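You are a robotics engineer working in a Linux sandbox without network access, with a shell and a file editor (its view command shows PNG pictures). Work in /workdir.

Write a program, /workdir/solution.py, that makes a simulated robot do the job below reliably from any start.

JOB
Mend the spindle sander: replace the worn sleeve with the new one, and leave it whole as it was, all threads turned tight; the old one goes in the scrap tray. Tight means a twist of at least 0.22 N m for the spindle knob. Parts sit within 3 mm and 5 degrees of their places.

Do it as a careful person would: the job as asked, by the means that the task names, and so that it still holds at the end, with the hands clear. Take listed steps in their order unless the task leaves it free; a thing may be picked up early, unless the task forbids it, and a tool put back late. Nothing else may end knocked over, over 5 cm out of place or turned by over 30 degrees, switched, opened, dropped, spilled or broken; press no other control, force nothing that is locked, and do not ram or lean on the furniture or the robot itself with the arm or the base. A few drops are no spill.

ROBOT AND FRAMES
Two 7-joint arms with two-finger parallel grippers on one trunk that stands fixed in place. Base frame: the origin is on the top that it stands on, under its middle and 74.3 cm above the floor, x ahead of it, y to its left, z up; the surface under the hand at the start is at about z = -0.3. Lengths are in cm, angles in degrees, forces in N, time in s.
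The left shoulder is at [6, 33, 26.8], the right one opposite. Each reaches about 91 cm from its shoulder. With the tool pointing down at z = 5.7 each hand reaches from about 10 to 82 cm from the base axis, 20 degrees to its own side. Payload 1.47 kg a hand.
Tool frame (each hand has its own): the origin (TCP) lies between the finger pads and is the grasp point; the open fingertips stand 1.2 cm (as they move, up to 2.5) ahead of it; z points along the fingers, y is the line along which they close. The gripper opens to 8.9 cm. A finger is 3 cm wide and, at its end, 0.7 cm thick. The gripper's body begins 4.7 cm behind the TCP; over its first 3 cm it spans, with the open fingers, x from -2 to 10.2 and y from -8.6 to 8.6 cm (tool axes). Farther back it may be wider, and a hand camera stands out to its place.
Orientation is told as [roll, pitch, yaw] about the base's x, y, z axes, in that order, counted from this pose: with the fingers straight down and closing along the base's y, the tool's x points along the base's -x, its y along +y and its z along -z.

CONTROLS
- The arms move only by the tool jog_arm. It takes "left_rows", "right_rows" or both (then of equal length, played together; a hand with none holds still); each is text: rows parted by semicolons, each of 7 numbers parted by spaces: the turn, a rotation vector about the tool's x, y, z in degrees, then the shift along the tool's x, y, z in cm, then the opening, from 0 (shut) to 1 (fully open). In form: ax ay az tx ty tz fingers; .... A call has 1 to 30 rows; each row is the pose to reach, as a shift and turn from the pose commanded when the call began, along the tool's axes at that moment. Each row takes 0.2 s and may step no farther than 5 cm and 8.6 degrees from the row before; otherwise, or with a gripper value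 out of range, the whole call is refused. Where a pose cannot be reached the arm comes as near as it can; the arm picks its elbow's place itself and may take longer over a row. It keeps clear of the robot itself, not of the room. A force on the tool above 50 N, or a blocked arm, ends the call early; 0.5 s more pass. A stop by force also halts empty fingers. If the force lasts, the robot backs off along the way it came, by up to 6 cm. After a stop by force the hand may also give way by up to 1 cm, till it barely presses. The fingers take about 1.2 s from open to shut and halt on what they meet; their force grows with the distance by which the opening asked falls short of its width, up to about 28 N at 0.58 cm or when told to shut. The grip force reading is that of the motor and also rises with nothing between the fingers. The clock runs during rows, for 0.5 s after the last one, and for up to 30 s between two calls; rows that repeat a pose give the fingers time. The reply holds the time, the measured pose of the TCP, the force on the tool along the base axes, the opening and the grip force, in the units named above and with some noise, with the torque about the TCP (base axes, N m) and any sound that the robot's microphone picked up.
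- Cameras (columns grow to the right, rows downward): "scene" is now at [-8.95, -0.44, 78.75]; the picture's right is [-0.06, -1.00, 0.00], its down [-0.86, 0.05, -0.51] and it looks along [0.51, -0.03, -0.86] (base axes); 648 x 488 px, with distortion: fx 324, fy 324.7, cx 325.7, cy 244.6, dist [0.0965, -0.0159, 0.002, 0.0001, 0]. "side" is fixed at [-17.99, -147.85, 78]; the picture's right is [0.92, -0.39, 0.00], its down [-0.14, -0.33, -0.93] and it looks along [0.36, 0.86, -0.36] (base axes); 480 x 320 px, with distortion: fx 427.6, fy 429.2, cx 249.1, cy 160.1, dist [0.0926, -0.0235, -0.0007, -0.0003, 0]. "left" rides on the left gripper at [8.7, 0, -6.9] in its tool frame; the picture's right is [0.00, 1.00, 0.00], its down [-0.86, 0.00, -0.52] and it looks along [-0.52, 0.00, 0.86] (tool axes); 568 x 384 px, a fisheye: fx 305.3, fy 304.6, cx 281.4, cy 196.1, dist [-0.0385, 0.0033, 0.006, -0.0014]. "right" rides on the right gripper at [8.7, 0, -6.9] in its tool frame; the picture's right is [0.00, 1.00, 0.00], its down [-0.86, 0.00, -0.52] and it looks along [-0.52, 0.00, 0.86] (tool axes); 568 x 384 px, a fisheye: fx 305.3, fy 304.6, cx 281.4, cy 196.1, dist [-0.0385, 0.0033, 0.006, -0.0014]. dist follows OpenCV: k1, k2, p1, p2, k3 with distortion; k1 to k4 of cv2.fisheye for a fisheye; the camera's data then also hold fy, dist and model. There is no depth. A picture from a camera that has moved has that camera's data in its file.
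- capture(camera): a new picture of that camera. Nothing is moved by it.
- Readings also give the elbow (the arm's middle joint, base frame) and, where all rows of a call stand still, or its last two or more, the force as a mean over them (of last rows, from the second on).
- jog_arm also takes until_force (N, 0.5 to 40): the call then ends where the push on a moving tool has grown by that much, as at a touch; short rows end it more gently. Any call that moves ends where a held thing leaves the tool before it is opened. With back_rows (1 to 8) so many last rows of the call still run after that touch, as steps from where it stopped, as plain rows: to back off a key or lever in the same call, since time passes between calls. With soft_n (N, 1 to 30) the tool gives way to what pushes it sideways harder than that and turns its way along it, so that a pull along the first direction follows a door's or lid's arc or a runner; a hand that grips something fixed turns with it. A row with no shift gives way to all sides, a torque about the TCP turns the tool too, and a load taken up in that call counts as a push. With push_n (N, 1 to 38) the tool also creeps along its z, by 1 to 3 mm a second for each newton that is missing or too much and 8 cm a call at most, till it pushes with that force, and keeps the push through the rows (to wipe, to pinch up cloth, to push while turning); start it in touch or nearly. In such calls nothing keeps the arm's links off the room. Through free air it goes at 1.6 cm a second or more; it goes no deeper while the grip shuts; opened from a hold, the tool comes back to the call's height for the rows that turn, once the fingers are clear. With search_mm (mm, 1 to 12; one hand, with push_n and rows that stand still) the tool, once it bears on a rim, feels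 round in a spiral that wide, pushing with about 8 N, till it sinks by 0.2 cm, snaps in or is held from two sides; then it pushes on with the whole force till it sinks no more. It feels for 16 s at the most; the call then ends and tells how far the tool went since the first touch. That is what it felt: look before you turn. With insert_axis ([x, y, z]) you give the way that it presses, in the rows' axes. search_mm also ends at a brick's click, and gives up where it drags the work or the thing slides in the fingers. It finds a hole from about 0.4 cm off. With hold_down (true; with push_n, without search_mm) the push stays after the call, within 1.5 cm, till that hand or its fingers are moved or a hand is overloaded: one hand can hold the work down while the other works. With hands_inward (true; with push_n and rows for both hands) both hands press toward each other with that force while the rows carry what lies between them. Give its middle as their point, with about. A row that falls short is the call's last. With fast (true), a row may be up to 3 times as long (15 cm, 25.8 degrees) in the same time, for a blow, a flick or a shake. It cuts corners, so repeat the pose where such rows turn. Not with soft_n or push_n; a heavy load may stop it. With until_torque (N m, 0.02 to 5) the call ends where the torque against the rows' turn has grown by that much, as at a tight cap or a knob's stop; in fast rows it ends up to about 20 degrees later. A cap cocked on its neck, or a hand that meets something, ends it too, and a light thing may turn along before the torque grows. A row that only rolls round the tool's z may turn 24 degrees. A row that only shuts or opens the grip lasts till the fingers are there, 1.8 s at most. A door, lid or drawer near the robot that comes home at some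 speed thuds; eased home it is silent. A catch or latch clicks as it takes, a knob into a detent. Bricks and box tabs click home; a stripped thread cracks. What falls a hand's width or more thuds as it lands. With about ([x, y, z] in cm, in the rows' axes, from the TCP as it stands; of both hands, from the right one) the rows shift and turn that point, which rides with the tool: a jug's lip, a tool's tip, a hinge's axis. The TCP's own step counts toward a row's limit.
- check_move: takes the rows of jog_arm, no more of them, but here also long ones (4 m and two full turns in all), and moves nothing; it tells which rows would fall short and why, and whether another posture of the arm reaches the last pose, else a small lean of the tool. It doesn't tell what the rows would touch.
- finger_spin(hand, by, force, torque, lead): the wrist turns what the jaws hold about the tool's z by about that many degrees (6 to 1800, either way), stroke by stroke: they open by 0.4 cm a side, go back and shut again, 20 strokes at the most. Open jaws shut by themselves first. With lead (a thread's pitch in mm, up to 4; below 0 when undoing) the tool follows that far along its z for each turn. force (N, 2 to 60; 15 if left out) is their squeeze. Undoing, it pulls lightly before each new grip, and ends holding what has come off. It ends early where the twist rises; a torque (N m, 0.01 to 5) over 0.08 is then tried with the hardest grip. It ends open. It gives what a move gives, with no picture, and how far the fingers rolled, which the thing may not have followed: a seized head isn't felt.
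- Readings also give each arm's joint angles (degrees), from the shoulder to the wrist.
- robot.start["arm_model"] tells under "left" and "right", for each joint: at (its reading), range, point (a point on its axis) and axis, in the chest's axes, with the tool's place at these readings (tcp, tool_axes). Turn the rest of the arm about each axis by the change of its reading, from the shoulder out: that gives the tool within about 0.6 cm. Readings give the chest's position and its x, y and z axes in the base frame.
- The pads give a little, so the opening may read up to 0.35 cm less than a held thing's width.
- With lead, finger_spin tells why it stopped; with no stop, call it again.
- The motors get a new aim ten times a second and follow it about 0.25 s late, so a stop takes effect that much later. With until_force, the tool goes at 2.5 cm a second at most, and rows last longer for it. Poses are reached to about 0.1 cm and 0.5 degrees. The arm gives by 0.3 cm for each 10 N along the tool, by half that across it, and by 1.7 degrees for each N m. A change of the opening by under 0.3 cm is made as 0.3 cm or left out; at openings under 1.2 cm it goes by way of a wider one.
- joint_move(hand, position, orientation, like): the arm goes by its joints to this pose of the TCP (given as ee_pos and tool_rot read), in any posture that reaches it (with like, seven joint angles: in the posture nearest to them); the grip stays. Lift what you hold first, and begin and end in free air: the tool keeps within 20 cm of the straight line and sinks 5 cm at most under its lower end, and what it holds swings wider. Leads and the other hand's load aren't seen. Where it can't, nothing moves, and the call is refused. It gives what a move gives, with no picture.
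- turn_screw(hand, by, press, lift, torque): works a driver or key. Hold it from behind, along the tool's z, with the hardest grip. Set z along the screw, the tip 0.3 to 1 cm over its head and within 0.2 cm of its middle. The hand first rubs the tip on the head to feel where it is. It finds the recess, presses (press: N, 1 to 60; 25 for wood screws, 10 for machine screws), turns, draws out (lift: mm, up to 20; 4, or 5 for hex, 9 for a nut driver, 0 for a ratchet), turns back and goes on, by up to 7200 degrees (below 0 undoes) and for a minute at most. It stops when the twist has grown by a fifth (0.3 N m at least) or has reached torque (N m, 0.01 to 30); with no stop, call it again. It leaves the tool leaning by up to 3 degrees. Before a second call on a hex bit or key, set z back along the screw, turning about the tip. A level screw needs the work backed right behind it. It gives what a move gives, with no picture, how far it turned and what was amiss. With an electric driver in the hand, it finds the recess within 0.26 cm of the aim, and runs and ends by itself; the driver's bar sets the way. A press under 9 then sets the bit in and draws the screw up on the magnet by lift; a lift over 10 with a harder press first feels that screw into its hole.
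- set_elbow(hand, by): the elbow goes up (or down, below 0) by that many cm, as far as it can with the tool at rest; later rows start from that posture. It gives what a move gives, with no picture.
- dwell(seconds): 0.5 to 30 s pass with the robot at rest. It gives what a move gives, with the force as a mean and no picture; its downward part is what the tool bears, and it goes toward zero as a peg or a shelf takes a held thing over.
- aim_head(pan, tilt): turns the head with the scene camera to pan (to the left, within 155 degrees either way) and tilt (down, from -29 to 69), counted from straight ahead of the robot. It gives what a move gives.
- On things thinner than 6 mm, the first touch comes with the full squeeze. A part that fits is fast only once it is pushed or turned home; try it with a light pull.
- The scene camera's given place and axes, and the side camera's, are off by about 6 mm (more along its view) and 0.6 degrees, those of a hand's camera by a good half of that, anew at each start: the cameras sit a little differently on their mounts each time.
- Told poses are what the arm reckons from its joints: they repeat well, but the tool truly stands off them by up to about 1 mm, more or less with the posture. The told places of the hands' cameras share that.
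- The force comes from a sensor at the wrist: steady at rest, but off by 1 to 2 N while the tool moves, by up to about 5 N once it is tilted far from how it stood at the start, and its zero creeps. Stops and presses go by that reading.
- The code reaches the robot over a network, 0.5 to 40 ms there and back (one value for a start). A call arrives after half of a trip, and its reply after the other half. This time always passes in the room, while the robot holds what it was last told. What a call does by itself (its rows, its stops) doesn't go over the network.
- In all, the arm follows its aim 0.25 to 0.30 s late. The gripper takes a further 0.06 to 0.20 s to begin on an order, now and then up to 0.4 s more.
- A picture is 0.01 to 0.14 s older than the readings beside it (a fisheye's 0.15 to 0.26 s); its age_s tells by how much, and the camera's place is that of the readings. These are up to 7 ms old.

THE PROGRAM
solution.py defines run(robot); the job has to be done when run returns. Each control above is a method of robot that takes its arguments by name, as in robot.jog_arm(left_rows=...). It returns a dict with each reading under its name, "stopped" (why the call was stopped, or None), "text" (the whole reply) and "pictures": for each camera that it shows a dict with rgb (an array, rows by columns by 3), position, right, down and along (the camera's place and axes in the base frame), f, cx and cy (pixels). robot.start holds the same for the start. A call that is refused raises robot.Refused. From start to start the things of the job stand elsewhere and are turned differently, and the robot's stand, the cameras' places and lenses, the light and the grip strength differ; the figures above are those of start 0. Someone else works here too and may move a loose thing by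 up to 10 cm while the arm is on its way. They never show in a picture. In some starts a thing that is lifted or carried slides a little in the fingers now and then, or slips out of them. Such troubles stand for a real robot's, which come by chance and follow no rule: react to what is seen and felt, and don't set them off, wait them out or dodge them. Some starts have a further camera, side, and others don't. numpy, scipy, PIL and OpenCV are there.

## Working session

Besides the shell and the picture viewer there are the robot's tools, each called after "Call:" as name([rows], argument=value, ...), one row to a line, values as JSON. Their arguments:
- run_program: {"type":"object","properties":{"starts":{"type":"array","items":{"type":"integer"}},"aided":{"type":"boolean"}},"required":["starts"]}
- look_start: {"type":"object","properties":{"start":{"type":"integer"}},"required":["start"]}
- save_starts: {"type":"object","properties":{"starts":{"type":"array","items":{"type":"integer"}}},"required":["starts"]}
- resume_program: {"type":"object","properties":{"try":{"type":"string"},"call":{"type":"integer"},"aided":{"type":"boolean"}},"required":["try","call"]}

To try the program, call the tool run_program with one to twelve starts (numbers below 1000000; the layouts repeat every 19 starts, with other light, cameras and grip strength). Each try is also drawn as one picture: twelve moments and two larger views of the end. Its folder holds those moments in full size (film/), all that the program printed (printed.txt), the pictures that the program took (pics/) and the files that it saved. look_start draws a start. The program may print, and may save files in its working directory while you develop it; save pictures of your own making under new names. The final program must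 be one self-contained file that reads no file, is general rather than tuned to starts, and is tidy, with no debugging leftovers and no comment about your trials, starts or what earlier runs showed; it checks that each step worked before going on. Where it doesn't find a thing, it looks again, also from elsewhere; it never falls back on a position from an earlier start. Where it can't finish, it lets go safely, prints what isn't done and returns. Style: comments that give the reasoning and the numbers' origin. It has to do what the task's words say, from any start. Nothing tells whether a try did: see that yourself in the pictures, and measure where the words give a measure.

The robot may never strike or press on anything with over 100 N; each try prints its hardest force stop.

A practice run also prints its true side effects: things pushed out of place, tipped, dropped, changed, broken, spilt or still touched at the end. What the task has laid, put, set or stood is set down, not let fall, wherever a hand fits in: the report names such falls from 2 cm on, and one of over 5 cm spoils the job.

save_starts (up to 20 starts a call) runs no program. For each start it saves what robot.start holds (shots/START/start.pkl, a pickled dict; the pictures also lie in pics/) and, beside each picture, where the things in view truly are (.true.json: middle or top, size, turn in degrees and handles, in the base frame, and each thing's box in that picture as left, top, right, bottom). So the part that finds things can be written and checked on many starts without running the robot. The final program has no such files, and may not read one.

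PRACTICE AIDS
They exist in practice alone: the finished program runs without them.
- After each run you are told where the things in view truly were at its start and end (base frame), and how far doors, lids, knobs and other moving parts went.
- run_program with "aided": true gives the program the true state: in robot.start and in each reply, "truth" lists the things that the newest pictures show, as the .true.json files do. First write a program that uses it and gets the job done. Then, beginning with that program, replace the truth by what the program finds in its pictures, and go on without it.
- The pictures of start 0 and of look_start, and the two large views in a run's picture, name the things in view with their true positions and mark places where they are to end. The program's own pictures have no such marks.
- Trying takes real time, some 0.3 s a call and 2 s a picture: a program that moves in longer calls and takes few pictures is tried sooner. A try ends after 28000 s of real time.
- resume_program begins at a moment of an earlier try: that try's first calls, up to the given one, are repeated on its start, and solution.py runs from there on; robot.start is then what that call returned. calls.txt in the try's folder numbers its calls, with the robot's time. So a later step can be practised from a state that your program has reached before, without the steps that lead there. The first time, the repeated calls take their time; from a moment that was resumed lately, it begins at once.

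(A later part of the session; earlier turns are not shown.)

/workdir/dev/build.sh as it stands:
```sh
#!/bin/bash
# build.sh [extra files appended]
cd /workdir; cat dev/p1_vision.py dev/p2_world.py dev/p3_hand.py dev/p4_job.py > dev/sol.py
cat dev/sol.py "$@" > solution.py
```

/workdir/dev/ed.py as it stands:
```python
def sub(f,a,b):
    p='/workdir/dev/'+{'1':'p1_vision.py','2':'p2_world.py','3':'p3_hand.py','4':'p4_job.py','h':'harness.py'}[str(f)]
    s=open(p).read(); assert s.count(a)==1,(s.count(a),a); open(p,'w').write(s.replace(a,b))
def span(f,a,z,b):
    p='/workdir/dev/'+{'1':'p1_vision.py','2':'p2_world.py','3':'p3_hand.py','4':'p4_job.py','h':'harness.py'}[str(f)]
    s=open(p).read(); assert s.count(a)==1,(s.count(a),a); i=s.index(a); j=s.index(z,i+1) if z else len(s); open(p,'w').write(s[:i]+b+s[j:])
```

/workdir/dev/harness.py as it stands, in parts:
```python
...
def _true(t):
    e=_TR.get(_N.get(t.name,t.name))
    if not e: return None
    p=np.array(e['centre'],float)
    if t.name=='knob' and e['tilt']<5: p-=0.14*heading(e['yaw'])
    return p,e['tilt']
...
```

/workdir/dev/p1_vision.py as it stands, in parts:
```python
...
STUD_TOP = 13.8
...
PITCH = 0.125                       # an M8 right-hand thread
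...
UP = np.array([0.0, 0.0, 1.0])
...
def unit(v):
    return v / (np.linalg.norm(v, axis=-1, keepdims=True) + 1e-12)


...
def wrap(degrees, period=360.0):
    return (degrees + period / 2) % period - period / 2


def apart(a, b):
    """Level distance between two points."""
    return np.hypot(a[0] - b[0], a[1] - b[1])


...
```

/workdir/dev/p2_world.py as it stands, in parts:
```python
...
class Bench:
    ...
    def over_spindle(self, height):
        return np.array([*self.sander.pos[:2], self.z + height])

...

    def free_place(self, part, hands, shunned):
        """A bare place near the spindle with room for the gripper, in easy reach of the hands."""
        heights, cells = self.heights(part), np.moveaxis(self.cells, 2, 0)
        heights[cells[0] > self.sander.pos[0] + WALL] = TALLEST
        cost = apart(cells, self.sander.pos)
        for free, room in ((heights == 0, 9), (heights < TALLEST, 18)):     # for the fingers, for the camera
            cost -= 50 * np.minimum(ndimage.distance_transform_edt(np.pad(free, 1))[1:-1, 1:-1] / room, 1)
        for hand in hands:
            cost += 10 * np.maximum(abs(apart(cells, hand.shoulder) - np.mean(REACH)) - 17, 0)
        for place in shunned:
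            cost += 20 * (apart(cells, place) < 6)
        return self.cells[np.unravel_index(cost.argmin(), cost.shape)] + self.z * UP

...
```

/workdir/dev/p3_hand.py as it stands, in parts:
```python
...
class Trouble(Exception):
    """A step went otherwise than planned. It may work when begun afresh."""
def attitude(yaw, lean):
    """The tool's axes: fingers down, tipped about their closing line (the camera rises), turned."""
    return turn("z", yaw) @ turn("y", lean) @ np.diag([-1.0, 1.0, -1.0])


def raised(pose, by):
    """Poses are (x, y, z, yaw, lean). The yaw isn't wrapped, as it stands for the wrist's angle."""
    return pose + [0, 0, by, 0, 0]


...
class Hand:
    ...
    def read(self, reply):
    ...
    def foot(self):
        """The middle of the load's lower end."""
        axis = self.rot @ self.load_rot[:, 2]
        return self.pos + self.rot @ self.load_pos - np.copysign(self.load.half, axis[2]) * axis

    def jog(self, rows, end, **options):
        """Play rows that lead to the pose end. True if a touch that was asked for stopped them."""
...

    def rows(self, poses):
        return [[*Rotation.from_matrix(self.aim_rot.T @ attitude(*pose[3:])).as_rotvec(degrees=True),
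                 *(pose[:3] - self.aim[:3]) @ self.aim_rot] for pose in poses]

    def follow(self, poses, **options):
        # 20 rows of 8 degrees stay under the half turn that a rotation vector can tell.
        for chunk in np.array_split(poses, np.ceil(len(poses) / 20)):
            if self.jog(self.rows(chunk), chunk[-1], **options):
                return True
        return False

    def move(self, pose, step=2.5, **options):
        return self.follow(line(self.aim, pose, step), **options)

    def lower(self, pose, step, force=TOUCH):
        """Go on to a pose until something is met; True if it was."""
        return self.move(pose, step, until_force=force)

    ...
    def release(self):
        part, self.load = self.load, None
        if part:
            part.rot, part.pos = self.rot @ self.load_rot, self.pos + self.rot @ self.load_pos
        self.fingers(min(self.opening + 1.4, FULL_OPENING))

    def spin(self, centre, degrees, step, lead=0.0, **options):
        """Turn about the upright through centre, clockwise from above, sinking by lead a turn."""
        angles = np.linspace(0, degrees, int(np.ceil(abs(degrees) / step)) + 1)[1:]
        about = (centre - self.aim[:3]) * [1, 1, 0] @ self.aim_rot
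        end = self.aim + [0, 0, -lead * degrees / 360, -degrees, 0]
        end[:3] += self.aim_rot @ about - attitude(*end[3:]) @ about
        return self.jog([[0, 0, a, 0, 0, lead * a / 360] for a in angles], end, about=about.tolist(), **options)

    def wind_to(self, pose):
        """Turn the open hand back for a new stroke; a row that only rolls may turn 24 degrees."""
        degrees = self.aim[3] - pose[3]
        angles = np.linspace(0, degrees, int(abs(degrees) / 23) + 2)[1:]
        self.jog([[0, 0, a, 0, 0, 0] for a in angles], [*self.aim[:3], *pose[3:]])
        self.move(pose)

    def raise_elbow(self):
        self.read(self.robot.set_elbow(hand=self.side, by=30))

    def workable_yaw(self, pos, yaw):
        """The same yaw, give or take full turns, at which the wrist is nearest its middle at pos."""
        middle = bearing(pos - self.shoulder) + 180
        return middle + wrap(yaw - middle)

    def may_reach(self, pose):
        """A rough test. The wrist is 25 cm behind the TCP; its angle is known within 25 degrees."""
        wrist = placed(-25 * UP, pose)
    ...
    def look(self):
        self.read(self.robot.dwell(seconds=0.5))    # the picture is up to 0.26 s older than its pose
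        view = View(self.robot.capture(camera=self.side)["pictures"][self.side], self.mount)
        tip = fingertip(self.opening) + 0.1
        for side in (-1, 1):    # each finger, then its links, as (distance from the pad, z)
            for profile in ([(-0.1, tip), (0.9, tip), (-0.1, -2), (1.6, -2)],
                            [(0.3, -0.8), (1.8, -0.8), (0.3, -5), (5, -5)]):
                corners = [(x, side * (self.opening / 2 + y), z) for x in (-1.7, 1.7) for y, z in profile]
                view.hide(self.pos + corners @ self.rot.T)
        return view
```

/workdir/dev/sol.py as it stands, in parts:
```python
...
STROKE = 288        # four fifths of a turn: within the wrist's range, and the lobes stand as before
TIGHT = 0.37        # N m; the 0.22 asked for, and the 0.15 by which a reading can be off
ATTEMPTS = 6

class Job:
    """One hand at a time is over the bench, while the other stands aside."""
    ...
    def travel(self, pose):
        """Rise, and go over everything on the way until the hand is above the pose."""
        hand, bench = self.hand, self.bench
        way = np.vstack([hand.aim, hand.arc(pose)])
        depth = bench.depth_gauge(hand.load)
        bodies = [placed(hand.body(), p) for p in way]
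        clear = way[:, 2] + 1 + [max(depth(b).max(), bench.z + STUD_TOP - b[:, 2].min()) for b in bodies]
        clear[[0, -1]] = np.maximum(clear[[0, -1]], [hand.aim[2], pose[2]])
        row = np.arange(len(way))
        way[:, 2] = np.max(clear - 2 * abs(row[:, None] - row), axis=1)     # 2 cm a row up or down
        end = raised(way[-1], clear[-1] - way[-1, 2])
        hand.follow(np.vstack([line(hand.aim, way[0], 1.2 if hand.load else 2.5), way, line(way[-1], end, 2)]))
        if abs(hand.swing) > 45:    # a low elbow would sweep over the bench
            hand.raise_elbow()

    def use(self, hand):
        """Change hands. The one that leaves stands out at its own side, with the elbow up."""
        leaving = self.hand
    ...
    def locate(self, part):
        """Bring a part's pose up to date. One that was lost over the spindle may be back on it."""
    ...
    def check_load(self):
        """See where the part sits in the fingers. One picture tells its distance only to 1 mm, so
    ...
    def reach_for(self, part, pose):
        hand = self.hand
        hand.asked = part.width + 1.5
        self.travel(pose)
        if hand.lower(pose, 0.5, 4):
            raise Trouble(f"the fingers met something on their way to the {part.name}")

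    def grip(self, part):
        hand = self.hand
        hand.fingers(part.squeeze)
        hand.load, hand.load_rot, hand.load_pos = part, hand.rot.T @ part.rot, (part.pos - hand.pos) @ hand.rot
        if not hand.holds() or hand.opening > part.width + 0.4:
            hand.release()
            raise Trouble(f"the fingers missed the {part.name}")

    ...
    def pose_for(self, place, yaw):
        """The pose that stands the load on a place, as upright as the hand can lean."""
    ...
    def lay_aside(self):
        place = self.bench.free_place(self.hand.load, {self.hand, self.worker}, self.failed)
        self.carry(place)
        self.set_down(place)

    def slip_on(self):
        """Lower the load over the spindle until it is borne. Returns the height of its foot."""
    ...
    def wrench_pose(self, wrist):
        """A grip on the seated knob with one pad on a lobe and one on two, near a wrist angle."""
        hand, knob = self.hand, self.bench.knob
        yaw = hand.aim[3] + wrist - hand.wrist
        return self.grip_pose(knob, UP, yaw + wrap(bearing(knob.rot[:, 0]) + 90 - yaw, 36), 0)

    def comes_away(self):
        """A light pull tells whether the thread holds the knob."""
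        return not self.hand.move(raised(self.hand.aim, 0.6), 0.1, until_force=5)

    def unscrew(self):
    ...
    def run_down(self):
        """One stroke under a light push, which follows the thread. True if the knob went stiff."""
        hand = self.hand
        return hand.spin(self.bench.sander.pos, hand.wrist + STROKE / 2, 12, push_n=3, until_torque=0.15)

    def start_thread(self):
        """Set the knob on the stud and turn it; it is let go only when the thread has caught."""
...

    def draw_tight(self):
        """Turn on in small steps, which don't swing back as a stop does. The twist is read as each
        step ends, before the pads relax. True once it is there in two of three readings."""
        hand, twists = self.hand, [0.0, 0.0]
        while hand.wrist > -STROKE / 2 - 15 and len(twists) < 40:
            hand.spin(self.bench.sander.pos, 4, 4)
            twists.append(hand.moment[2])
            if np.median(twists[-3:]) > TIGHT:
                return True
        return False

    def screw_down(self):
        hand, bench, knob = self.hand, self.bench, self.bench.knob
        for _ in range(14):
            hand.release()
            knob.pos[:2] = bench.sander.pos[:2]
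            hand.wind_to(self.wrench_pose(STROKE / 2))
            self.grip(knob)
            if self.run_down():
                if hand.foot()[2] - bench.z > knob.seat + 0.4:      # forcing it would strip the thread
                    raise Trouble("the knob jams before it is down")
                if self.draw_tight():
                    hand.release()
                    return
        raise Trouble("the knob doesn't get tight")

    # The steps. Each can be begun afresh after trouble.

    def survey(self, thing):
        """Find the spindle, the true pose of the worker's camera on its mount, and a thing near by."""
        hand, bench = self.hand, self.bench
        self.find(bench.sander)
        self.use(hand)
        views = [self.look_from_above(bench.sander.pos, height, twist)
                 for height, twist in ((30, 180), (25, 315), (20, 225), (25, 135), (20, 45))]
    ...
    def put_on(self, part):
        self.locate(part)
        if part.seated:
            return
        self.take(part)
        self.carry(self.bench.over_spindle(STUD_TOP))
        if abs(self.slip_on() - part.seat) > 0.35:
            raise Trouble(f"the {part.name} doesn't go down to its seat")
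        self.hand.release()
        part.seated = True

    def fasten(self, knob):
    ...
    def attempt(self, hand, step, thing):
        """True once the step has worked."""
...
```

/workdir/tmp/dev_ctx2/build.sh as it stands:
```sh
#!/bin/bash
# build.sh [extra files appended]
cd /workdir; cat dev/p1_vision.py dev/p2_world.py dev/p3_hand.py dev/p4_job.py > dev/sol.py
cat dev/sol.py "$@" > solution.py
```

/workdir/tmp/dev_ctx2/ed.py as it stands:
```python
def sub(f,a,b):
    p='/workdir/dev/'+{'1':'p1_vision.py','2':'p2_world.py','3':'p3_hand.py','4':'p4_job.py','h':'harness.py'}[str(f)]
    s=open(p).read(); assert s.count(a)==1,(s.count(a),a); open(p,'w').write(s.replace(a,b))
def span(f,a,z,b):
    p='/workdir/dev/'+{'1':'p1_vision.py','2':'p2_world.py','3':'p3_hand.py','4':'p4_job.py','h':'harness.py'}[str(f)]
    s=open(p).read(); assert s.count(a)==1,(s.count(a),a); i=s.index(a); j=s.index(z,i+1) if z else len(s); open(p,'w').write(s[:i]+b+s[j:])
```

```bash
cd /workdir && grep -B22 'PRINT Tr' runs/019_start16/log.txt | cut -c1-200; echo; grep -B17 'PRINT Tr' runs/019_start4/log.txt | grep -v pic# | cut -c1-330
```

```text
    6 check right right hand would fall short: row 7, 8, 9, 10, 11 (row 7: the arm would meet the robot's body; short by 2.3 cm and 148.0 degrees; another posture of the arm reac
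    7 check right right hand would fall short: row 7, 8, 9, 10, 11 (row 7: the arm would meet the robot's body; short by 2.1 cm and 142.0 degrees; another posture of the arm reac
    9 pic#1 right
  sight sander True match=([0.67], 1) pos=[27.42, -9.41, -0.01] tilt=0.0 err=[0.72, -2.11, -11.91] truetilt=0
    10 check right right hand would fall short: row 7, 8, 9, 10, 11 (row 7: the arm would meet the robot's body; short by 1.9 cm and 123.0 degrees; another posture of the arm reac
    11 check right right hand would fall short: row 7, 8, 9, 10, 11 (row 7: the arm would meet the robot's body; short by 1.8 cm and 125.0 degrees; another posture of the arm reac
    12 check right right hand would fall short: row 7, 8, 9, 10, 11 (row 7: the arm would meet the robot's body; short by 2.1 cm and 145.0 degrees; another posture of the arm reac
    14 pic#2 right
    15 check right right hand would fall short: row 7, 8, 9, 10, 11, 12, 13, 14, 15, 16 (row 7: joint 2, 7 at its end (1 is at the shoulder); short by 1.4 cm and 125.0 degrees; an
    16 check right right hand would fall short: row 7, 8, 9, 10, 11, 12, 13, 14, 15, 16 (row 7: joint 2, 7 at its end (1 is at the shoulder); short by 1.4 cm and 119.0 degrees; an
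    17 check right right hand would fall short: row 7, 8, 9, 10, 11, 12, 13, 14, 15, 16 (row 7: joint 2, 7 at its end (1 is at the shoulder); short by 1.3 cm and 116.0 degrees; an
    19 pic#3 right
    20 check right right hand would fall short: row 7, 8, 9, 10, 11, 12, 13 (row 7: joint 2, 7 at its end (1 is at the shoulder); short by 1.9 cm and 134.0 degrees; another postur
    21 check right right hand would fall short: row 7, 8, 9, 10, 11, 12, 13 (row 7: joint 2, 7 at its end (1 is at the shoulder); short by 1.8 cm and 129.0 degrees; another postur
    22 check right right hand would fall short: row 7, 8, 9, 10, 11, 12, 13 (row 7: joint 2, 7 at its end (1 is at the shoulder); short by 1.7 cm and 125.0 degrees; another postur
    24 pic#4 right
    25 check right right hand would fall short: row 7, 8, 9, 10 (row 7: the arm would meet the robot's body; short by 3.2 cm and 169.0 degrees; another posture of the arm reaches 
    26 check right right hand would fall short: row 7, 8, 9, 10 (row 7: the arm would meet the robot's body; short by 3.0 cm and 169.0 degrees; another posture of the arm reaches 
    27 check right right hand would fall short: row 7, 8, 9, 10 (row 7: the arm would meet the robot's body; short by 2.7 cm and 165.0 degrees; another posture of the arm reaches 
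    29 pic#5 right
    31 jog r  t=18.1 p=[27.46, -9.44, 30.17] r=[-0.2, -0.1, 92.8] f=[-0.1, 0.0, -0.2] mz=0.0 o=8.87 g=0.1 q3,7=42,104  
    33 pic#6 right
PRINT Trouble: the pictures of the spindle don't agree

    185 jog l  t=301.9 p=[40.14, 11.07, 20.64] r=[0.2, -0.2, 149.5] f=[0.0, -0.2, -0.4] mz=-0.02 o=4.08 g=5.0 q3,7=12,-0  
    186 jog l  t=304.8 p=[25.11, 0.89, 21.8] r=[0.2, 0.0, 134.7] f=[0.3, -0.2, -0.3] mz=-0.01 o=4.08 g=4.8 q3,7=25,6  
slip_on
  check_load new sleeve sup=([1.0], 1) in=[0.23, -0.03, 3.32] tilt=0.2 foot=[-0.52, -0.19, 15.04] err=[0.08, -0.07, 0.07] truetilt=0
    189 jog l  t=306.9 p=[25.33, 1.03, 21.29] r=[0.2, 0.0, 134.5] f=[0.0, -0.3, -0.4] mz=-0.01 o=4.08 g=4.9 q3,7=25,5  
  check_load new sleeve sup=([1.0], 1) in=[0.25, -0.01, 3.32] tilt=0.2 foot=[-0.3, -0.08, 14.56] err=[0.09, -0.06, 0.09] truetilt=0
    192 jog l  t=308.7 p=[25.32, 1.02, 21.3] r=[0.2, 0.0, 134.5] f=[0.0, -0.3, -0.3] mz=-0.01 o=4.08 g=5.0 q3,7=25,5  
    193 jog l {'until_force': 2.5} t=312.9 p=[25.3, 1.09, 18.69] r=[0.2, 0.1, 134.5] f=[0.2, 0.1, 0.3] mz=-0.01 o=4.08 g=4.8 q3,7=26,6  
    194 jog l {'until_force': 2.5} t=313.9 p=[25.35, 1.12, 18.65] r=[0.2, 0.0, 134.5] f=[0.0, 0.2, -0.1] mz=-0.01 o=4.08 g=4.8 q3,7=26,6 stopped in row 2 (left hand): the force on the tool changed by as much as was asked; the commanded pose now li 
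  check_load new sleeve sup=([0.75, 0.72, 0.68], 26) in=[0.62, 0.03, 2.73] tilt=0.2 foot=[-0.03, -0.28, 12.49] err=[0.26, -0.26, 0.62] truetilt=2
    197 jog l {'push_n': 5, 'search_mm': 4} t=323.9 p=[25.5, 1.15, 12.62] r=[-0.9, 0.3, 135.0] f=[0.9, -0.2, 0.2] mz=-0.01 o=4.04 g=4.8 q3,7=28,9  ['the left tool went since the first touch: [0.14, 0.06, -5.93]']
    198 jog l {'until_force': 2.5} t=326.3 p=[25.51, 1.16, 11.61] r=[-0.2, 0.1, 135.0] f=[0.7, 0.1, -0.1] mz=-0.01 o=4.04 g=4.6 q3,7=28,9 stopped in row 9 (left hand): the force on the tool changed by as much as was asked; the commanded pose now li 
  check_load new sleeve sup=([0.91, 0.29], 2) in=[0.39, 0.03, 3.04] tilt=0.4 foot=[0.01, -0.06, 5.17] err=[0.09, -0.06, 0.1] truetilt=0
PRINT Trouble: the new sleeve doesn't go down to its seat
```

```bash
cd /workdir/dev && python3 - <<'E'
from ed import *
span(3,'    def rows(self','    def move(','''    def rows(self, poses):
        """Rows from the commanded pose. Past half a turn the rotation vector has to keep growing."""
        rows = [np.zeros(6)]
        for pose in poses:
            short = Rotation.from_matrix(self.aim_rot.T @ attitude(*pose[3:])).as_rotvec(degrees=True)
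            rotation = min(short, short - 360 * unit(short), key=lambda v: np.linalg.norm(v - rows[-1][:3]))
            rows.append(np.concatenate([rotation, (pose[:3] - self.aim[:3]) @ self.aim_rot]))
        return rows[1:]

    def follow(self, poses, **options):
        for chunk in np.array_split(poses, np.ceil(len(poses) / 20)):
            if self.jog(self.rows(chunk), chunk[-1], **options):
                return True
        return False

''')
sub(3,'''        self.read(self.robot.set_elbow(hand=self.side, by=30))
''','''        self.read(self.robot.set_elbow(hand=self.side, by=30))
        self.aim[:3], self.aim_rot = self.pos, self.rot

    def settle(self):
        """Come to rest. Rows are relative, so the reckoned aim drifts; a free arm stands within
        0.6 mm of the true one."""
        self.read(self.robot.dwell(seconds=0.5))
        self.aim[:3] = self.pos + np.clip(self.aim[:3] - self.pos, -0.06, 0.06)
''')
sub(3,'''        self.read(self.robot.dwell(seconds=0.5))    # the picture''','''        self.settle()       # the picture''')
sub(4,'''            hand.raise_elbow()

    def use''','''            hand.raise_elbow()
        hand.settle()

    def use''')
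sub(2,'''    def free_place(self, part, hands, shunned):
        """A bare place near the spindle with room for the gripper, in easy reach of the hands."""''','''    def free_place(self, part, hands, shunned):
        """A bare place near the spindle with room for the gripper, in easy reach of the hands and
        outside the shunned circles (middle, radius)."""''')
sub(2,'''        for place in shunned:
            cost += 20 * (apart(cells, place) < 6)''','''        for middle, radius in shunned:
            cost += 5 * np.maximum(radius - apart(cells, middle), 0)''')
sub(4,'''        place = self.bench.free_place(self.hand.load, {self.hand, self.worker}, self.failed)''','''        shunned = [(self.idle.shoulder, 36)] + [(pose, 8) for pose in self.failed]
        place = self.bench.free_place(self.hand.load, {self.hand, self.worker}, shunned)''')
sub(4,'''        if abs(self.slip_on() - part.seat) > 0.35:
            raise Trouble(f"the {part.name} doesn't go down to its seat")
        self.hand.release()
        part.seated = True
''','''        if abs(self.slip_on() - part.seat) > 0.9:
            raise Trouble(f"the {part.name} doesn't go down to its seat")
        self.hand.release()
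        self.locate(part)
        if not part.seated:
            raise Trouble(f"the {part.name} isn't on the spindle")
''')
E
cat > x1.py <<'E'
def _yaw(job):
    job.look(); return _TR['spindle knob']['yaw']
def _run(robot):
    job=Job(robot); b=job.bench; h=job.left; k=b.knob
    job.hand,job.idle=job.right,job.left
    job.attempt(h,job.survey,b.new); job.locate(k); y0=_TR['spindle knob']['yaw']
    job.reach_for(k,job.wrench_pose(-20)); job.grip(k); h0=h.aim[3]
    h.spin(b.sander.pos,-150,18,PITCH); a=_yaw(job)
    st=job.run_down(); _p('stiff',st,'hand',round(h0-h.aim[3]),'knob',wrap(y0-_yaw(job)))
    out=[]
    for i in range(8):
        h.spin(b.sander.pos,4,4); m=h.moment[2]; y=_yaw(job); out.append(f'{h0-h.aim[3]:.0f}/{wrap(y0-y):.0f}:{m}>{h.moment[2]}')
    _p(*out); h.release(); _p('released',wrap(y0-_yaw(job)))
    job.grip(k); out=[]
    for i in range(6):
        h.spin(b.sander.pos,-4,4); m=h.moment[2]; y=_yaw(job); out.append(f'{h0-h.aim[3]:.0f}/{wrap(y0-y):.0f}:{m}')
    _p(*out); h.release()
    r=robot.r.finger_spin(hand='left',by=300,lead=1.25,torque=0.3); _p([l for l in r['text'].split('\n') if not l.startswith(('left','right','chest','head','time_s'))], wrap(y0-_yaw(job)))
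E
cd .. && dev/build.sh dev/harness.py dev/x1.py
```

```text
(no output)
```

Call:
run_program(starts=[1,16,10,5], aided=true)

```text
start 1: the program ran to its end; ended at 124 s after 108 calls; force stops 0; side effects: none; picture: runs/020_start1/film.png
truly, at the start (base frame, cm): new sleeve middle [17.1, 27.2, 3.2], turned -20.0 degrees; drum washer middle [22.2, 4.1, 12.0], turned -87.0 degrees; spindle knob middle [22.2, 4.0, 13.7], turned -87.0 degrees; worn sleeve middle [22.2, 4.1, 7.8], turned -87.0 degrees; scrap tray top [23.2, -17.8, -0.2], turned -87.0 degrees; leaflet middle [43.6, -21.1, 12.6], turned -85.0 degrees; pale diagonal middle [31.1, 46.1, 1.3], turned -87.0 degrees; pale diagonal middle [26.6, 45.9, 1.3], turned -87.0 degrees; pale diagonal middle [22.1, 45.7, 1.3], turned -87.0 degrees; diagonal holder middle [24.3, 45.8, 0.2], turned -87.0 degrees; pale diagonal middle [17.6, 45.5, 1.3], turned -87.0 degrees
truly, at the end (base frame, cm): new sleeve middle [17.1, 27.2, 3.2], turned -20.0 degrees; drum washer middle [22.1, 4.2, 12.0], turned -86.0 degrees; spindle knob middle [22.1, 4.2, 13.7], turned 139.0 degrees; worn sleeve middle [22.2, 4.2, 7.8], turned -86.0 degrees; scrap tray top [23.2, -17.8, -0.2], turned -87.0 degrees; scrap tray middle [23.2, -17.8, 1.4], turned -87.0 degrees; leaflet middle [43.6, -21.1, 12.6], turned -85.0 degrees; pale diagonal middle [22.1, 45.7, 1.3], turned -87.0 degrees; pale diagonal middle [26.6, 45.9, 1.3], turned -87.0 degrees; diagonal holder middle [24.3, 45.8, 0.2], turned -87.0 degrees
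stiff False hand 113 knob 113.0
117/117:0.05>0.03 121/121:0.12>0.04 125/124:0.06>0.03 129/128:0.13>0.05 133/132:0.03>-0.02 137/136:0.09>-0.03 141/139:0.07>0.04 145/143:0.49>0.45
released 143.0
141/143:-0.52 137/139:-0.39 133/136:-0.53 129/133:-0.56 125/132:-0.85 121/131:-0.72
['fingers rolled: 0.0', 'strokes: 2', 'stopped: the twist at the wrist rose to the torque asked for'] 134.0

start 16: the program ran to its end; ended at 133 s after 107 calls; force stops 0; side effects: none; picture: runs/020_start16/film.png
truly, at the start (base frame, cm): new sleeve middle [36.6, 5.0, 3.1], turned 69.0 degrees; drum washer middle [26.7, -7.3, 11.9], turned -93.0 degrees; spindle knob middle [26.7, -7.5, 13.6], turned -93.0 degrees; worn sleeve middle [26.7, -7.3, 7.7], turned -93.0 degrees; scrap tray top [25.7, -29.3, -0.3], turned -93.0 degrees; leaflet middle [46.2, -36.2, 12.5], turned -96.0 degrees; scrap tray middle [25.7, -29.3, 1.3], turned -93.0 degrees
truly, at the end (base frame, cm): new sleeve middle [36.6, 5.0, 3.1], turned 69.0 degrees; drum washer middle [26.7, -7.3, 11.9], turned -91.0 degrees; spindle knob middle [26.6, -7.2, 13.6], turned 140.0 degrees; worn sleeve middle [26.7, -7.3, 7.6], turned -91.0 degrees; scrap tray top [25.7, -29.3, -0.3], turned -93.0 degrees; scrap tray middle [25.7, -29.3, 1.3], turned -93.0 degrees; leaflet middle [46.2, -36.2, 12.5], turned -96.0 degrees; pale diagonal middle [30.4, 34.0, 1.2], turned -93.0 degrees; pale diagonal middle [25.9, 34.2, 1.2], turned -93.0 degrees; pale diagonal middle [34.9, 33.8, 1.2], turned -93.0 degrees; diagonal holder middle [32.6, 33.9, 0.1], turned -93.0 degrees; pale diagonal middle [39.4, 33.6, 1.2], turned -93.0 degrees
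stiff True hand 128 knob 126.0
132/128:0.64>0.47 136/128:0.71>0.57 140/129:0.58>0.12 144/129:0.6>0.43 148/129:0.46>0.19 152/131:0.49>0.11 156/131:0.46>0.28 160/131:0.48>0.26
released 131.0
156/130:-0.6 152/129:-0.54 148/129:-0.51 144/128:-0.53 140/128:-0.46 136/127:-0.31
['fingers rolled: 0.0', 'strokes: 2', 'stopped: the twist at the wrist rose to the torque asked for'] 127.0

start 10: the program ran to its end; ended at 130 s after 109 calls; force stops 0; side effects: none; picture: runs/020_start10/film.png
truly, at the start (base frame, cm): new sleeve middle [35.3, 30.2, 2.9], turned 118.0 degrees; drum washer middle [33.0, 13.1, 11.7], turned -89.0 degrees; spindle knob middle [33.0, 13.0, 13.4], turned -89.0 degrees; worn sleeve middle [33.0, 13.1, 7.5], turned -89.0 degrees; scrap tray top [33.5, -8.9, -0.5], turned -89.0 degrees; leaflet middle [60.3, -7.5, 12.4], turned -85.0 degrees; scrap tray middle [33.5, -8.9, 1.1], turned -89.0 degrees; pale diagonal middle [38.3, 54.8, 1.0], turned -89.0 degrees; pale diagonal middle [33.8, 54.7, 1.0], turned -89.0 degrees; pale diagonal middle [42.8, 54.9, 1.0], turned -89.0 degrees; pale diagonal middle [29.3, 54.6, 1.0], turned -89.0 degrees; diagonal holder middle [36.0, 54.7, -0.1], turned -89.0 degrees
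truly, at the end (base frame, cm): new sleeve middle [35.3, 30.2, 2.9], turned 118.0 degrees; drum washer middle [33.0, 13.1, 11.7], turned -88.0 degrees; spindle knob middle [32.9, 13.2, 13.4], turned 149.0 degrees; worn sleeve middle [33.0, 13.1, 7.5], turned -88.0 degrees; scrap tray top [33.5, -8.9, -0.5], turned -89.0 degrees; scrap tray middle [33.5, -8.9, 1.1], turned -89.0 degrees; leaflet middle [60.3, -7.5, 12.4], turned -85.0 degrees; pale diagonal middle [33.8, 54.7, 1.0], turned -89.0 degrees; pale diagonal middle [29.3, 54.6, 1.0], turned -89.0 degrees; pale diagonal middle [38.3, 54.8, 1.0], turned -89.0 degrees; diagonal holder middle [36.0, 54.7, -0.1], turned -89.0 degrees; pale diagonal middle [42.8, 54.9, 1.0], turned -89.0 degrees
stiff False hand 103 knob 102.0
107/106:0.02>-0.02 111/110:0.02>-0.03 115/114:0.03>0.02 119/118:0.2>0.0 123/122:0.22>0.12 127/126:0.25>0.12 131/130:0.23>0.21 135/133:0.44>0.31
released 133.0
131/132:-0.7 127/130:-0.29 123/126:-0.18 119/121:-0.19 115/117:-0.18 111/114:-0.14
['fingers rolled: 7.0', 'strokes: 2', 'stopped: the twist at the wrist rose to the torque asked for'] 122.0

start 5: the program ran to its end; ended at 133 s after 110 calls; force stops 0; side effects: none; picture: runs/020_start5/film.png
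truly, at the start (base frame, cm): new sleeve middle [25.2, 20.8, 3.4], turned -116.0 degrees; drum washer middle [34.5, -0.3, 12.2], turned -86.0 degrees; spindle knob middle [34.5, -0.5, 13.9], turned -86.0 degrees; worn sleeve middle [34.5, -0.3, 8.0], turned -86.0 degrees; scrap tray top [36.0, -22.3, 0.0], turned -86.0 degrees; scrap tray middle [36.0, -22.3, 1.6], turned -86.0 degrees; leaflet middle [58.6, -19.1, 12.8], turned -81.0 degrees
truly, at the end (base frame, cm): new sleeve middle [25.2, 20.8, 3.4], turned -116.0 degrees; drum washer middle [34.5, -0.3, 12.2], turned -85.0 degrees; spindle knob middle [34.4, -0.3, 13.9], turned 162.0 degrees; worn sleeve middle [34.5, -0.3, 8.0], turned -86.0 degrees; scrap tray top [36.0, -22.3, 0.0], turned -86.0 degrees; scrap tray middle [36.0, -22.3, 1.6], turned -86.0 degrees; leaflet middle [58.6, -19.1, 12.8], turned -81.0 degrees; pale diagonal middle [33.4, 41.2, 1.5], turned -86.0 degrees; pale diagonal middle [28.9, 40.9, 1.5], turned -86.0 degrees; pale diagonal middle [37.9, 41.5, 1.5], turned -86.0 degrees; diagonal holder middle [35.7, 41.4, 0.4], turned -86.0 degrees
stiff True hand 125 knob 124.0
129/128:0.28>0.06 133/131:0.24>0.18 137/134:0.51>0.39 141/134:0.66>0.19 145/135:0.62>0.39 149/135:0.59>0.56 153/135:0.53>-0.06 157/136:0.44>0.52
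released 136.0
153/132:-0.2 149/128:-0.26 145/124:-0.4 141/121:-0.3 137/118:-0.2 133/115:-0.25
['fingers rolled: 0.0', 'strokes: 2', 'stopped: the twist at the wrist rose to the torque asked for'] 112.0
```

```bash
cd /workdir && cat runs/017_start5/printed.txt | cut -c1-900 | head -20; f(){ sed -E 's/.* p=(\[[^]]*\]) r=(\[[^]]*\]) f=(\[[^]]*\]) (mz=\S+) (o=\S+).*/\1 \2 \3 \4 \5/'; }; echo 019_5; tail -22 runs/019_start5/log.txt | grep jog | f; echo 020_1; grep jog runs/020_start1/log.txt | tail -19 | head -10 | f
```

```text
-86.0
-1 [-0.09, -0.08, -0.09, -0.1] dwell [-0.06, -0.04, -0.04, -0.04, -0.03] yaw -82.0 3.68
-4 [-0.05, -0.04, -0.05, -0.05, -0.05, -0.03, -0.02, -0.02, -0.03, -0.03] dwell [-0.02, -0.03, -0.02, -0.02, -0.02] yaw -42.0 3.68
-4 [-0.03, -0.04, -0.04, -0.01, -0.04, -0.02, -0.03, -0.04, -0.03, -0.02] dwell [0.0, -0.01, 0.0, 0.0, -0.01] yaw -2.0 3.68
-4 [-0.03, -0.01, -0.03, 0.0, -0.05, -0.01, -0.04, -0.04, -0.05, -0.04] dwell [-0.04, -0.04, -0.04, -0.04, -0.04] yaw 38.0 3.68
4 [0.02, 0.02, 0.01, 0.01, 0.02, 0.02, 0.02, 0.02, 0.0, 0.01] dwell [0.01, 0.01, 0.01, 0.01, 0.0] yaw -2.0 3.68
4 [-0.03, 0.01, 0.02, 0.0, 0.03, -0.03, 0.01, 0.01, 0.02, 0.02] dwell [-0.01, -0.01, -0.01, -0.01, -0.01] yaw -42.0 3.68
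4 [0.0, 0.02, 0.01, 0.01, -0.01, 0.04, 0.02, 0.05, 0.04, 0.04] dwell [0.04, 0.05, 0.04, 0.03, 0.04] yaw -82.0 3.68
4 [0.07, 0.08, 0.09, 0.12, 0.13, 0.04, 0.04, 0.03, 0.02, 0.02] dwell [-0.03, -0.01, 0.01, 0.02, 0.02] yaw -122.0 3.68
4 [0.04, 0.04, 0.03, 0.03, 0.04, 0.05, 0.34, 0.23, 0.36, 0.26] dwell [0.14, 0.16, 0.1, 0.12, 0.15] yaw -160.0 3.72
4 [0.47, 0.5, 0.61, 0.75, 0.74, 0.23, 0.56, 0.55, 0.54, 0.47] dwell [0.04, -0.04, -0.04, -0.06, -0.07] yaw -179.0 3.8
019_5
[34.37, -0.26, 15.3] [-0.3, 0.3, -85.4] [-3.2, 0.7, 1.3] mz=-0.01 o=3.68
[34.68, -0.28, 15.24] [-0.2, 0.0, 130.0] [-1.2, -0.1, 1.6] mz=-0.08 o=3.68
[34.68, -0.29, 15.24] [-0.2, 0.0, 126.7] [-0.3, -1.0, 0.5] mz=0.16 o=3.68
[34.68, -0.3, 15.23] [-0.2, 0.0, 122.7] [-0.2, -0.8, 0.4] mz=0.17 o=3.68
[34.68, -0.31, 15.23] [-0.2, 0.0, 118.7] [-0.1, -1.0, 0.1] mz=0.18 o=3.68
[34.68, -0.32, 15.23] [-0.2, 0.0, 114.8] [-0.2, -0.8, 0.2] mz=0.21 o=3.68
[34.68, -0.33, 15.23] [-0.2, 0.0, 110.9] [-0.2, -0.6, 0.2] mz=0.22 o=3.68
[34.66, -0.33, 15.25] [-0.2, 0.0, 106.8] [-0.3, -0.7, 0.2] mz=0.24 o=3.68
[34.66, -0.34, 15.25] [-0.2, 0.0, 102.8] [-0.2, -0.6, 0.2] mz=0.28 o=3.68
[34.65, -0.35, 15.25] [-0.2, 0.0, 98.9] [-0.4, -0.5, 0.3] mz=0.34 o=3.68
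[34.65, -0.36, 15.25] [-0.2, 0.0, 95.0] [-0.3, -0.7, 0.3] mz=0.41 o=3.68
[34.65, -0.37, 15.25] [-0.2, 0.0, 91.1] [-0.3, -0.8, 0.3] mz=0.42 o=3.68
[34.65, -0.37, 15.24] [-0.2, 0.0, 90.5] [0.0, 0.0, 0.3] mz=-0.01 o=5.04
[34.48, -0.34, 19.59] [-0.3, 0.0, 131.1] [-0.1, 0.1, 0.1] mz=-0.01 o=5.04
[34.42, -0.31, 27.58] [-0.3, 0.1, 131.0] [-0.1, -0.1, -0.1] mz=-0.01 o=5.04
020_1
[22.31, 4.11, 15.45] [0.2, 0.2, -100.0] [4.8, -2.0, -0.2] mz=0.04 o=3.69
[22.18, 4.29, 15.33] [-0.1, 0.2, -2.6] [2.0, 0.9, 2.0] mz=0.02 o=3.69
[22.19, 4.29, 15.33] [-0.1, 0.2, -6.3] [0.9, 1.7, 2.9] mz=0.05 o=3.69
[22.2, 4.29, 15.32] [-0.1, 0.1, -10.0] [1.6, 0.1, 2.5] mz=0.12 o=3.69
[22.21, 4.28, 15.31] [0.0, 0.2, -14.1] [-1.0, 2.9, 5.5] mz=0.06 o=3.69
[22.22, 4.28, 15.31] [0.0, 0.2, -18.2] [-0.3, 0.5, 3.0] mz=0.13 o=3.72
[22.23, 4.27, 15.3] [0.0, 0.2, -22.2] [0.1, -0.3, 2.7] mz=0.03 o=3.72
[22.23, 4.25, 15.29] [0.0, 0.2, -26.2] [0.6, -0.9, 3.0] mz=0.09 o=3.72
[22.24, 4.25, 15.27] [0.0, 0.1, -30.1] [0.7, 0.2, 3.2] mz=0.07 o=3.72
[22.25, 4.24, 15.24] [0.1, 0.1, -33.7] [-0.6, -1.3, 0.7] mz=0.49 o=3.72
```

```bash
cd /workdir && grep -il 'crack' runs/0*/log.txt runs/0*/printed.txt; cd dev && python3 - <<'E'
from ed import *
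span(4,'    def draw_tight(','    # The steps.','''    def draw_tight(self):
        """Turn on in small steps, which don't swing back as a stop does. The twist is read as each
        step ends, before the pads relax. Single readings are off by up to 0.2 N m; a grip too weak
        for that margin has to show the twist for longer. False if the wrist's range ends first."""
        hand, twists = self.hand, [0.0] * 9
        while hand.wrist > -STROKE / 2 - 15:
            hand.spin(self.bench.sander.pos, 4, 4)
            twists.append(hand.moment[2])
            if np.median(twists[-3:]) > TIGHT + 0.2 or np.median(twists[-9:]) > TIGHT + 0.08:
                return True
        return False

    def regrip(self):
        knob = self.hand.load
        self.hand.release()
        knob.pos[:2] = self.bench.sander.pos[:2]
        self.hand.wind_to(self.wrench_pose(STROKE / 2))
        self.grip(knob)

    def screw_down(self):
        hand, bench = self.hand, self.bench
        for _ in range(12):
            self.regrip()
            if self.run_down():
                if hand.foot()[2] - bench.z > bench.knob.seat + 0.45:   # forcing it would strip the thread
                    raise Trouble("the knob jams before it is down")
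                if self.draw_tight():
                    self.regrip()   # the stack may settle: a new grip has to find the twist again
                    if self.draw_tight():
                        hand.release()
                        return
        raise Trouble("the knob doesn't get tight")

''')
span(4,'TIGHT = ','ATTEMPTS','''TIGHT = 0.22        # N m, as the job asks
''')
E
cat > x1.py <<'E'
def _run(robot):
    job=Job(robot); b=job.bench; h=job.left; k=b.knob
    job.hand,job.idle=job.right,job.left
    job.attempt(h,job.survey,b.new); job.locate(k); job.unscrew()
    for off,search in ((.15,0),(.25,0),(.35,0),(.25,1),(.35,1),(0,1)):
        stud=b.over_spindle(STUD_TOP)
        job.travel(job.pose_for(stud, h.aim[3] + 159 - h.wrist)); job.check_load()
        pose=job.pose_for(stud+0.5*UP+off*h.rot[:,0],h.aim[3]); h.move(pose,.5); job.look()
        t=_true(k)[0]-stud
        h.lower(raised(pose,-2),.15); z0=h.foot()[2]-b.z
        if search: h.follow([h.aim]*3,push_n=5,search_mm=4)
        z1=h.foot()[2]-b.z; d=apart(h.foot(),stud)
        st=job.run_down(); z2=h.foot()[2]-b.z; away=job.comes_away(); job.look()
        _p(off,search,'true',round(apart(t,[0,0]),2),f'z {z0:.2f} {z1:.2f} {z2:.2f} d {d:.2f} stiff',st,'caught',not away,'tilt',_true(k)[1])
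        if not away:
            h.release(); k.seated=True; job.locate(k); job.unscrew()
    job.start_thread(); job.screw_down(); job.locate(k); y=_TR['spindle knob']['yaw']
    robot.dwell(seconds=30); robot.dwell(seconds=30); job.look(); _p('yaw',y,_TR['spindle knob']['yaw'])
E
cd .. && dev/build.sh dev/harness.py dev/x1.py
```

```text
(no output)
```

Call:
run_program(starts=[2,7,8], aided=true)

```text
start 2: the program ran to its end; ended at 234 s after 147 calls; force stops 0; side effects: sleeve knob is still touched; picture: runs/021_start2/film.png
truly, at the start (base frame, cm): new sleeve middle [43.6, 23.3, 3.8], turned -58.0 degrees; drum washer middle [32.8, 1.1, 12.6], turned -94.0 degrees; spindle knob middle [32.8, 1.0, 14.3], turned -94.0 degrees; worn sleeve middle [32.8, 1.1, 8.4], turned -94.0 degrees; scrap tray top [31.1, -20.8, 0.4], turned -94.0 degrees; leaflet middle [58.2, -25.9, 13.2], turned -93.0 degrees; scrap tray middle [31.1, -20.8, 2.0], turned -94.0 degrees; pale diagonal middle [37.8, 42.4, 1.9], turned -94.0 degrees; pale diagonal middle [33.3, 42.7, 1.9], turned -94.0 degrees; pale diagonal middle [42.3, 42.0, 1.9], turned -94.0 degrees; diagonal holder middle [40.0, 42.2, 0.8], turned -94.0 degrees; pale diagonal middle [46.7, 41.7, 1.9], turned -94.0 degrees
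truly, at the end (base frame, cm): new sleeve middle [43.6, 23.3, 3.8], turned -58.0 degrees; drum washer middle [32.8, 1.1, 12.6], turned -94.0 degrees; spindle knob middle [32.4, 2.7, 14.9], turned 56.0 degrees; worn sleeve middle [32.8, 1.1, 8.4], turned -94.0 degrees; scrap tray top [31.1, -20.8, 0.4], turned -94.0 degrees; scrap tray middle [31.1, -20.8, 2.0], turned -94.0 degrees; leaflet middle [58.2, -25.9, 13.2], turned -93.0 degrees; pale diagonal middle [33.3, 42.7, 1.9], turned -94.0 degrees; pale diagonal middle [37.8, 42.4, 1.9], turned -94.0 degrees; pale diagonal middle [42.3, 42.0, 1.9], turned -94.0 degrees; diagonal holder middle [40.0, 42.2, 0.8], turned -94.0 degrees; pale diagonal middle [46.7, 41.7, 1.9], turned -94.0 degrees
0.15 0 true 0.17 z 13.78 13.78 13.68 d 0.04 stiff False caught True tilt 0
0.25 0 true 0.36 z 13.81 13.81 13.14 d 0.35 stiff False caught False tilt 9
CRASH t_rows' in k else 'left')
              ~~^^^^^
           ~~~~~~~~~~~~^^
Refused: row 1 steps farther than a row can; nothing moved

start 7: the program ran to its end; ended at 591 s after 310 calls; force stops 0; side effects: none; picture: runs/021_start7/film.png
truly, at the start (base frame, cm): new sleeve middle [20.6, 17.7, 3.4], turned -16.0 degrees; drum washer middle [32.2, 0.0, 12.2], turned -87.0 degrees; spindle knob middle [32.2, -0.1, 13.9], turned -87.0 degrees; worn sleeve middle [32.2, 0.0, 8.0], turned -87.0 degrees; scrap tray top [33.2, -22.0, 0.0], turned -87.0 degrees; leaflet middle [57.4, -12.5, 12.8], turned -84.0 degrees; scrap tray middle [33.2, -22.0, 1.6], turned -87.0 degrees
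truly, at the end (base frame, cm): new sleeve middle [20.6, 17.7, 3.4], turned -16.0 degrees; drum washer middle [32.2, 0.0, 12.2], turned -88.0 degrees; spindle knob middle [32.3, 0.1, 13.9], turned 54.0 degrees; worn sleeve middle [32.2, 0.0, 7.9], turned -88.0 degrees; scrap tray top [33.2, -22.0, 0.0], turned -87.0 degrees; scrap tray middle [33.2, -22.0, 1.6], turned -87.0 degrees; leaflet middle [57.4, -12.5, 12.8], turned -84.0 degrees
0.15 0 true 0.2 z 13.81 13.81 13.70 d 0.08 stiff False caught True tilt 0
0.25 0 true 0.2 z 13.95 13.95 13.92 d 0.22 stiff False caught False tilt 4
0.35 0 true 0.34 z 14.02 14.02 14.03 d 0.39 stiff False caught False tilt 8
0.25 1 true 0.21 z 14.03 13.81 13.68 d 0.19 stiff False caught True tilt 0
0.35 1 true 0.38 z 13.84 13.79 13.70 d 0.12 stiff False caught True tilt 0
0 1 true 0.12 z 13.93 13.80 13.67 d 0.04 stiff False caught True tilt 0
yaw 54.0 54.0

start 8: the program ran to its end; ended at 548 s after 318 calls; force stops 0; side effects: sleeve knob is still touched; picture: runs/021_start8/film.png
truly, at the start (base frame, cm): new sleeve middle [44.4, 21.7, 2.8], turned -131.0 degrees; drum washer middle [22.9, 9.4, 11.7], turned -91.0 degrees; spindle knob middle [22.9, 9.2, 13.4], turned -91.0 degrees; worn sleeve middle [22.9, 9.4, 7.4], turned -91.0 degrees; scrap tray top [22.5, -12.6, -0.6], turned -91.0 degrees; leaflet middle [48.3, -8.3, 12.3], turned -83.0 degrees; pale diagonal middle [34.4, 50.7, 0.9], turned -91.0 degrees; pale diagonal middle [29.9, 50.7, 0.9], turned -91.0 degrees; pale diagonal middle [25.4, 50.8, 0.9], turned -91.0 degrees; diagonal holder middle [27.6, 50.8, -0.2], turned -91.0 degrees; pale diagonal middle [20.9, 50.9, 0.9], turned -91.0 degrees; scrap tray middle [22.5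, -12.6, 1.0], turned -91.0 degrees
truly, at the end (base frame, cm): new sleeve middle [44.4, 21.7, 2.8], turned -131.0 degrees; drum washer middle [22.9, 9.4, 11.7], turned -91.0 degrees; spindle knob middle [23.0, 9.3, 13.5], turned -33.0 degrees; worn sleeve middle [22.9, 9.4, 7.4], turned -91.0 degrees; scrap tray top [22.5, -12.6, -0.6], turned -91.0 degrees; scrap tray middle [22.5, -12.6, 1.0], turned -91.0 degrees; leaflet middle [48.3, -8.3, 12.3], turned -83.0 degrees; pale diagonal middle [25.4, 50.8, 0.9], turned -91.0 degrees; pale diagonal middle [20.9, 50.9, 0.9], turned -91.0 degrees; diagonal holder middle [27.6, 50.8, -0.2], turned -91.0 degrees; pale diagonal middle [34.4, 50.7, 0.9], turned -91.0 degrees
0.15 0 true 0.09 z 13.91 13.91 13.80 d 0.15 stiff False caught True tilt 0
0.25 0 true 0.28 z 13.88 13.88 13.77 d 0.08 stiff False caught True tilt 0
0.35 0 true 0.33 z 13.86 13.86 13.73 d 0.12 stiff False caught True tilt 0
0.25 1 true 0.26 z 13.85 13.85 13.75 d 0.08 stiff False caught True tilt 0
0.35 1 true 0.46 z 13.89 13.88 13.76 d 0.10 stiff False caught True tilt 0
0 1 true 0.12 z 13.79 13.86 13.71 d 0.13 stiff False caught True tilt 0
CRASH les], [*self.aim[:3], *pose[3:]])
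    ~~~~~~~~^^^^^^^^^^^^^^^^^^^^^^^^^^^^^^^^^^^^^^^^^^^^^^^^^^^^^^^^^^^^^^^^^^
  File "solution.py", line 662, in jog
    raise Trouble(f"the {self.side} hand didn't get where it was sent. {stopped}")
<run_path>.Trouble: the left hand didn't get where it was sent.
```

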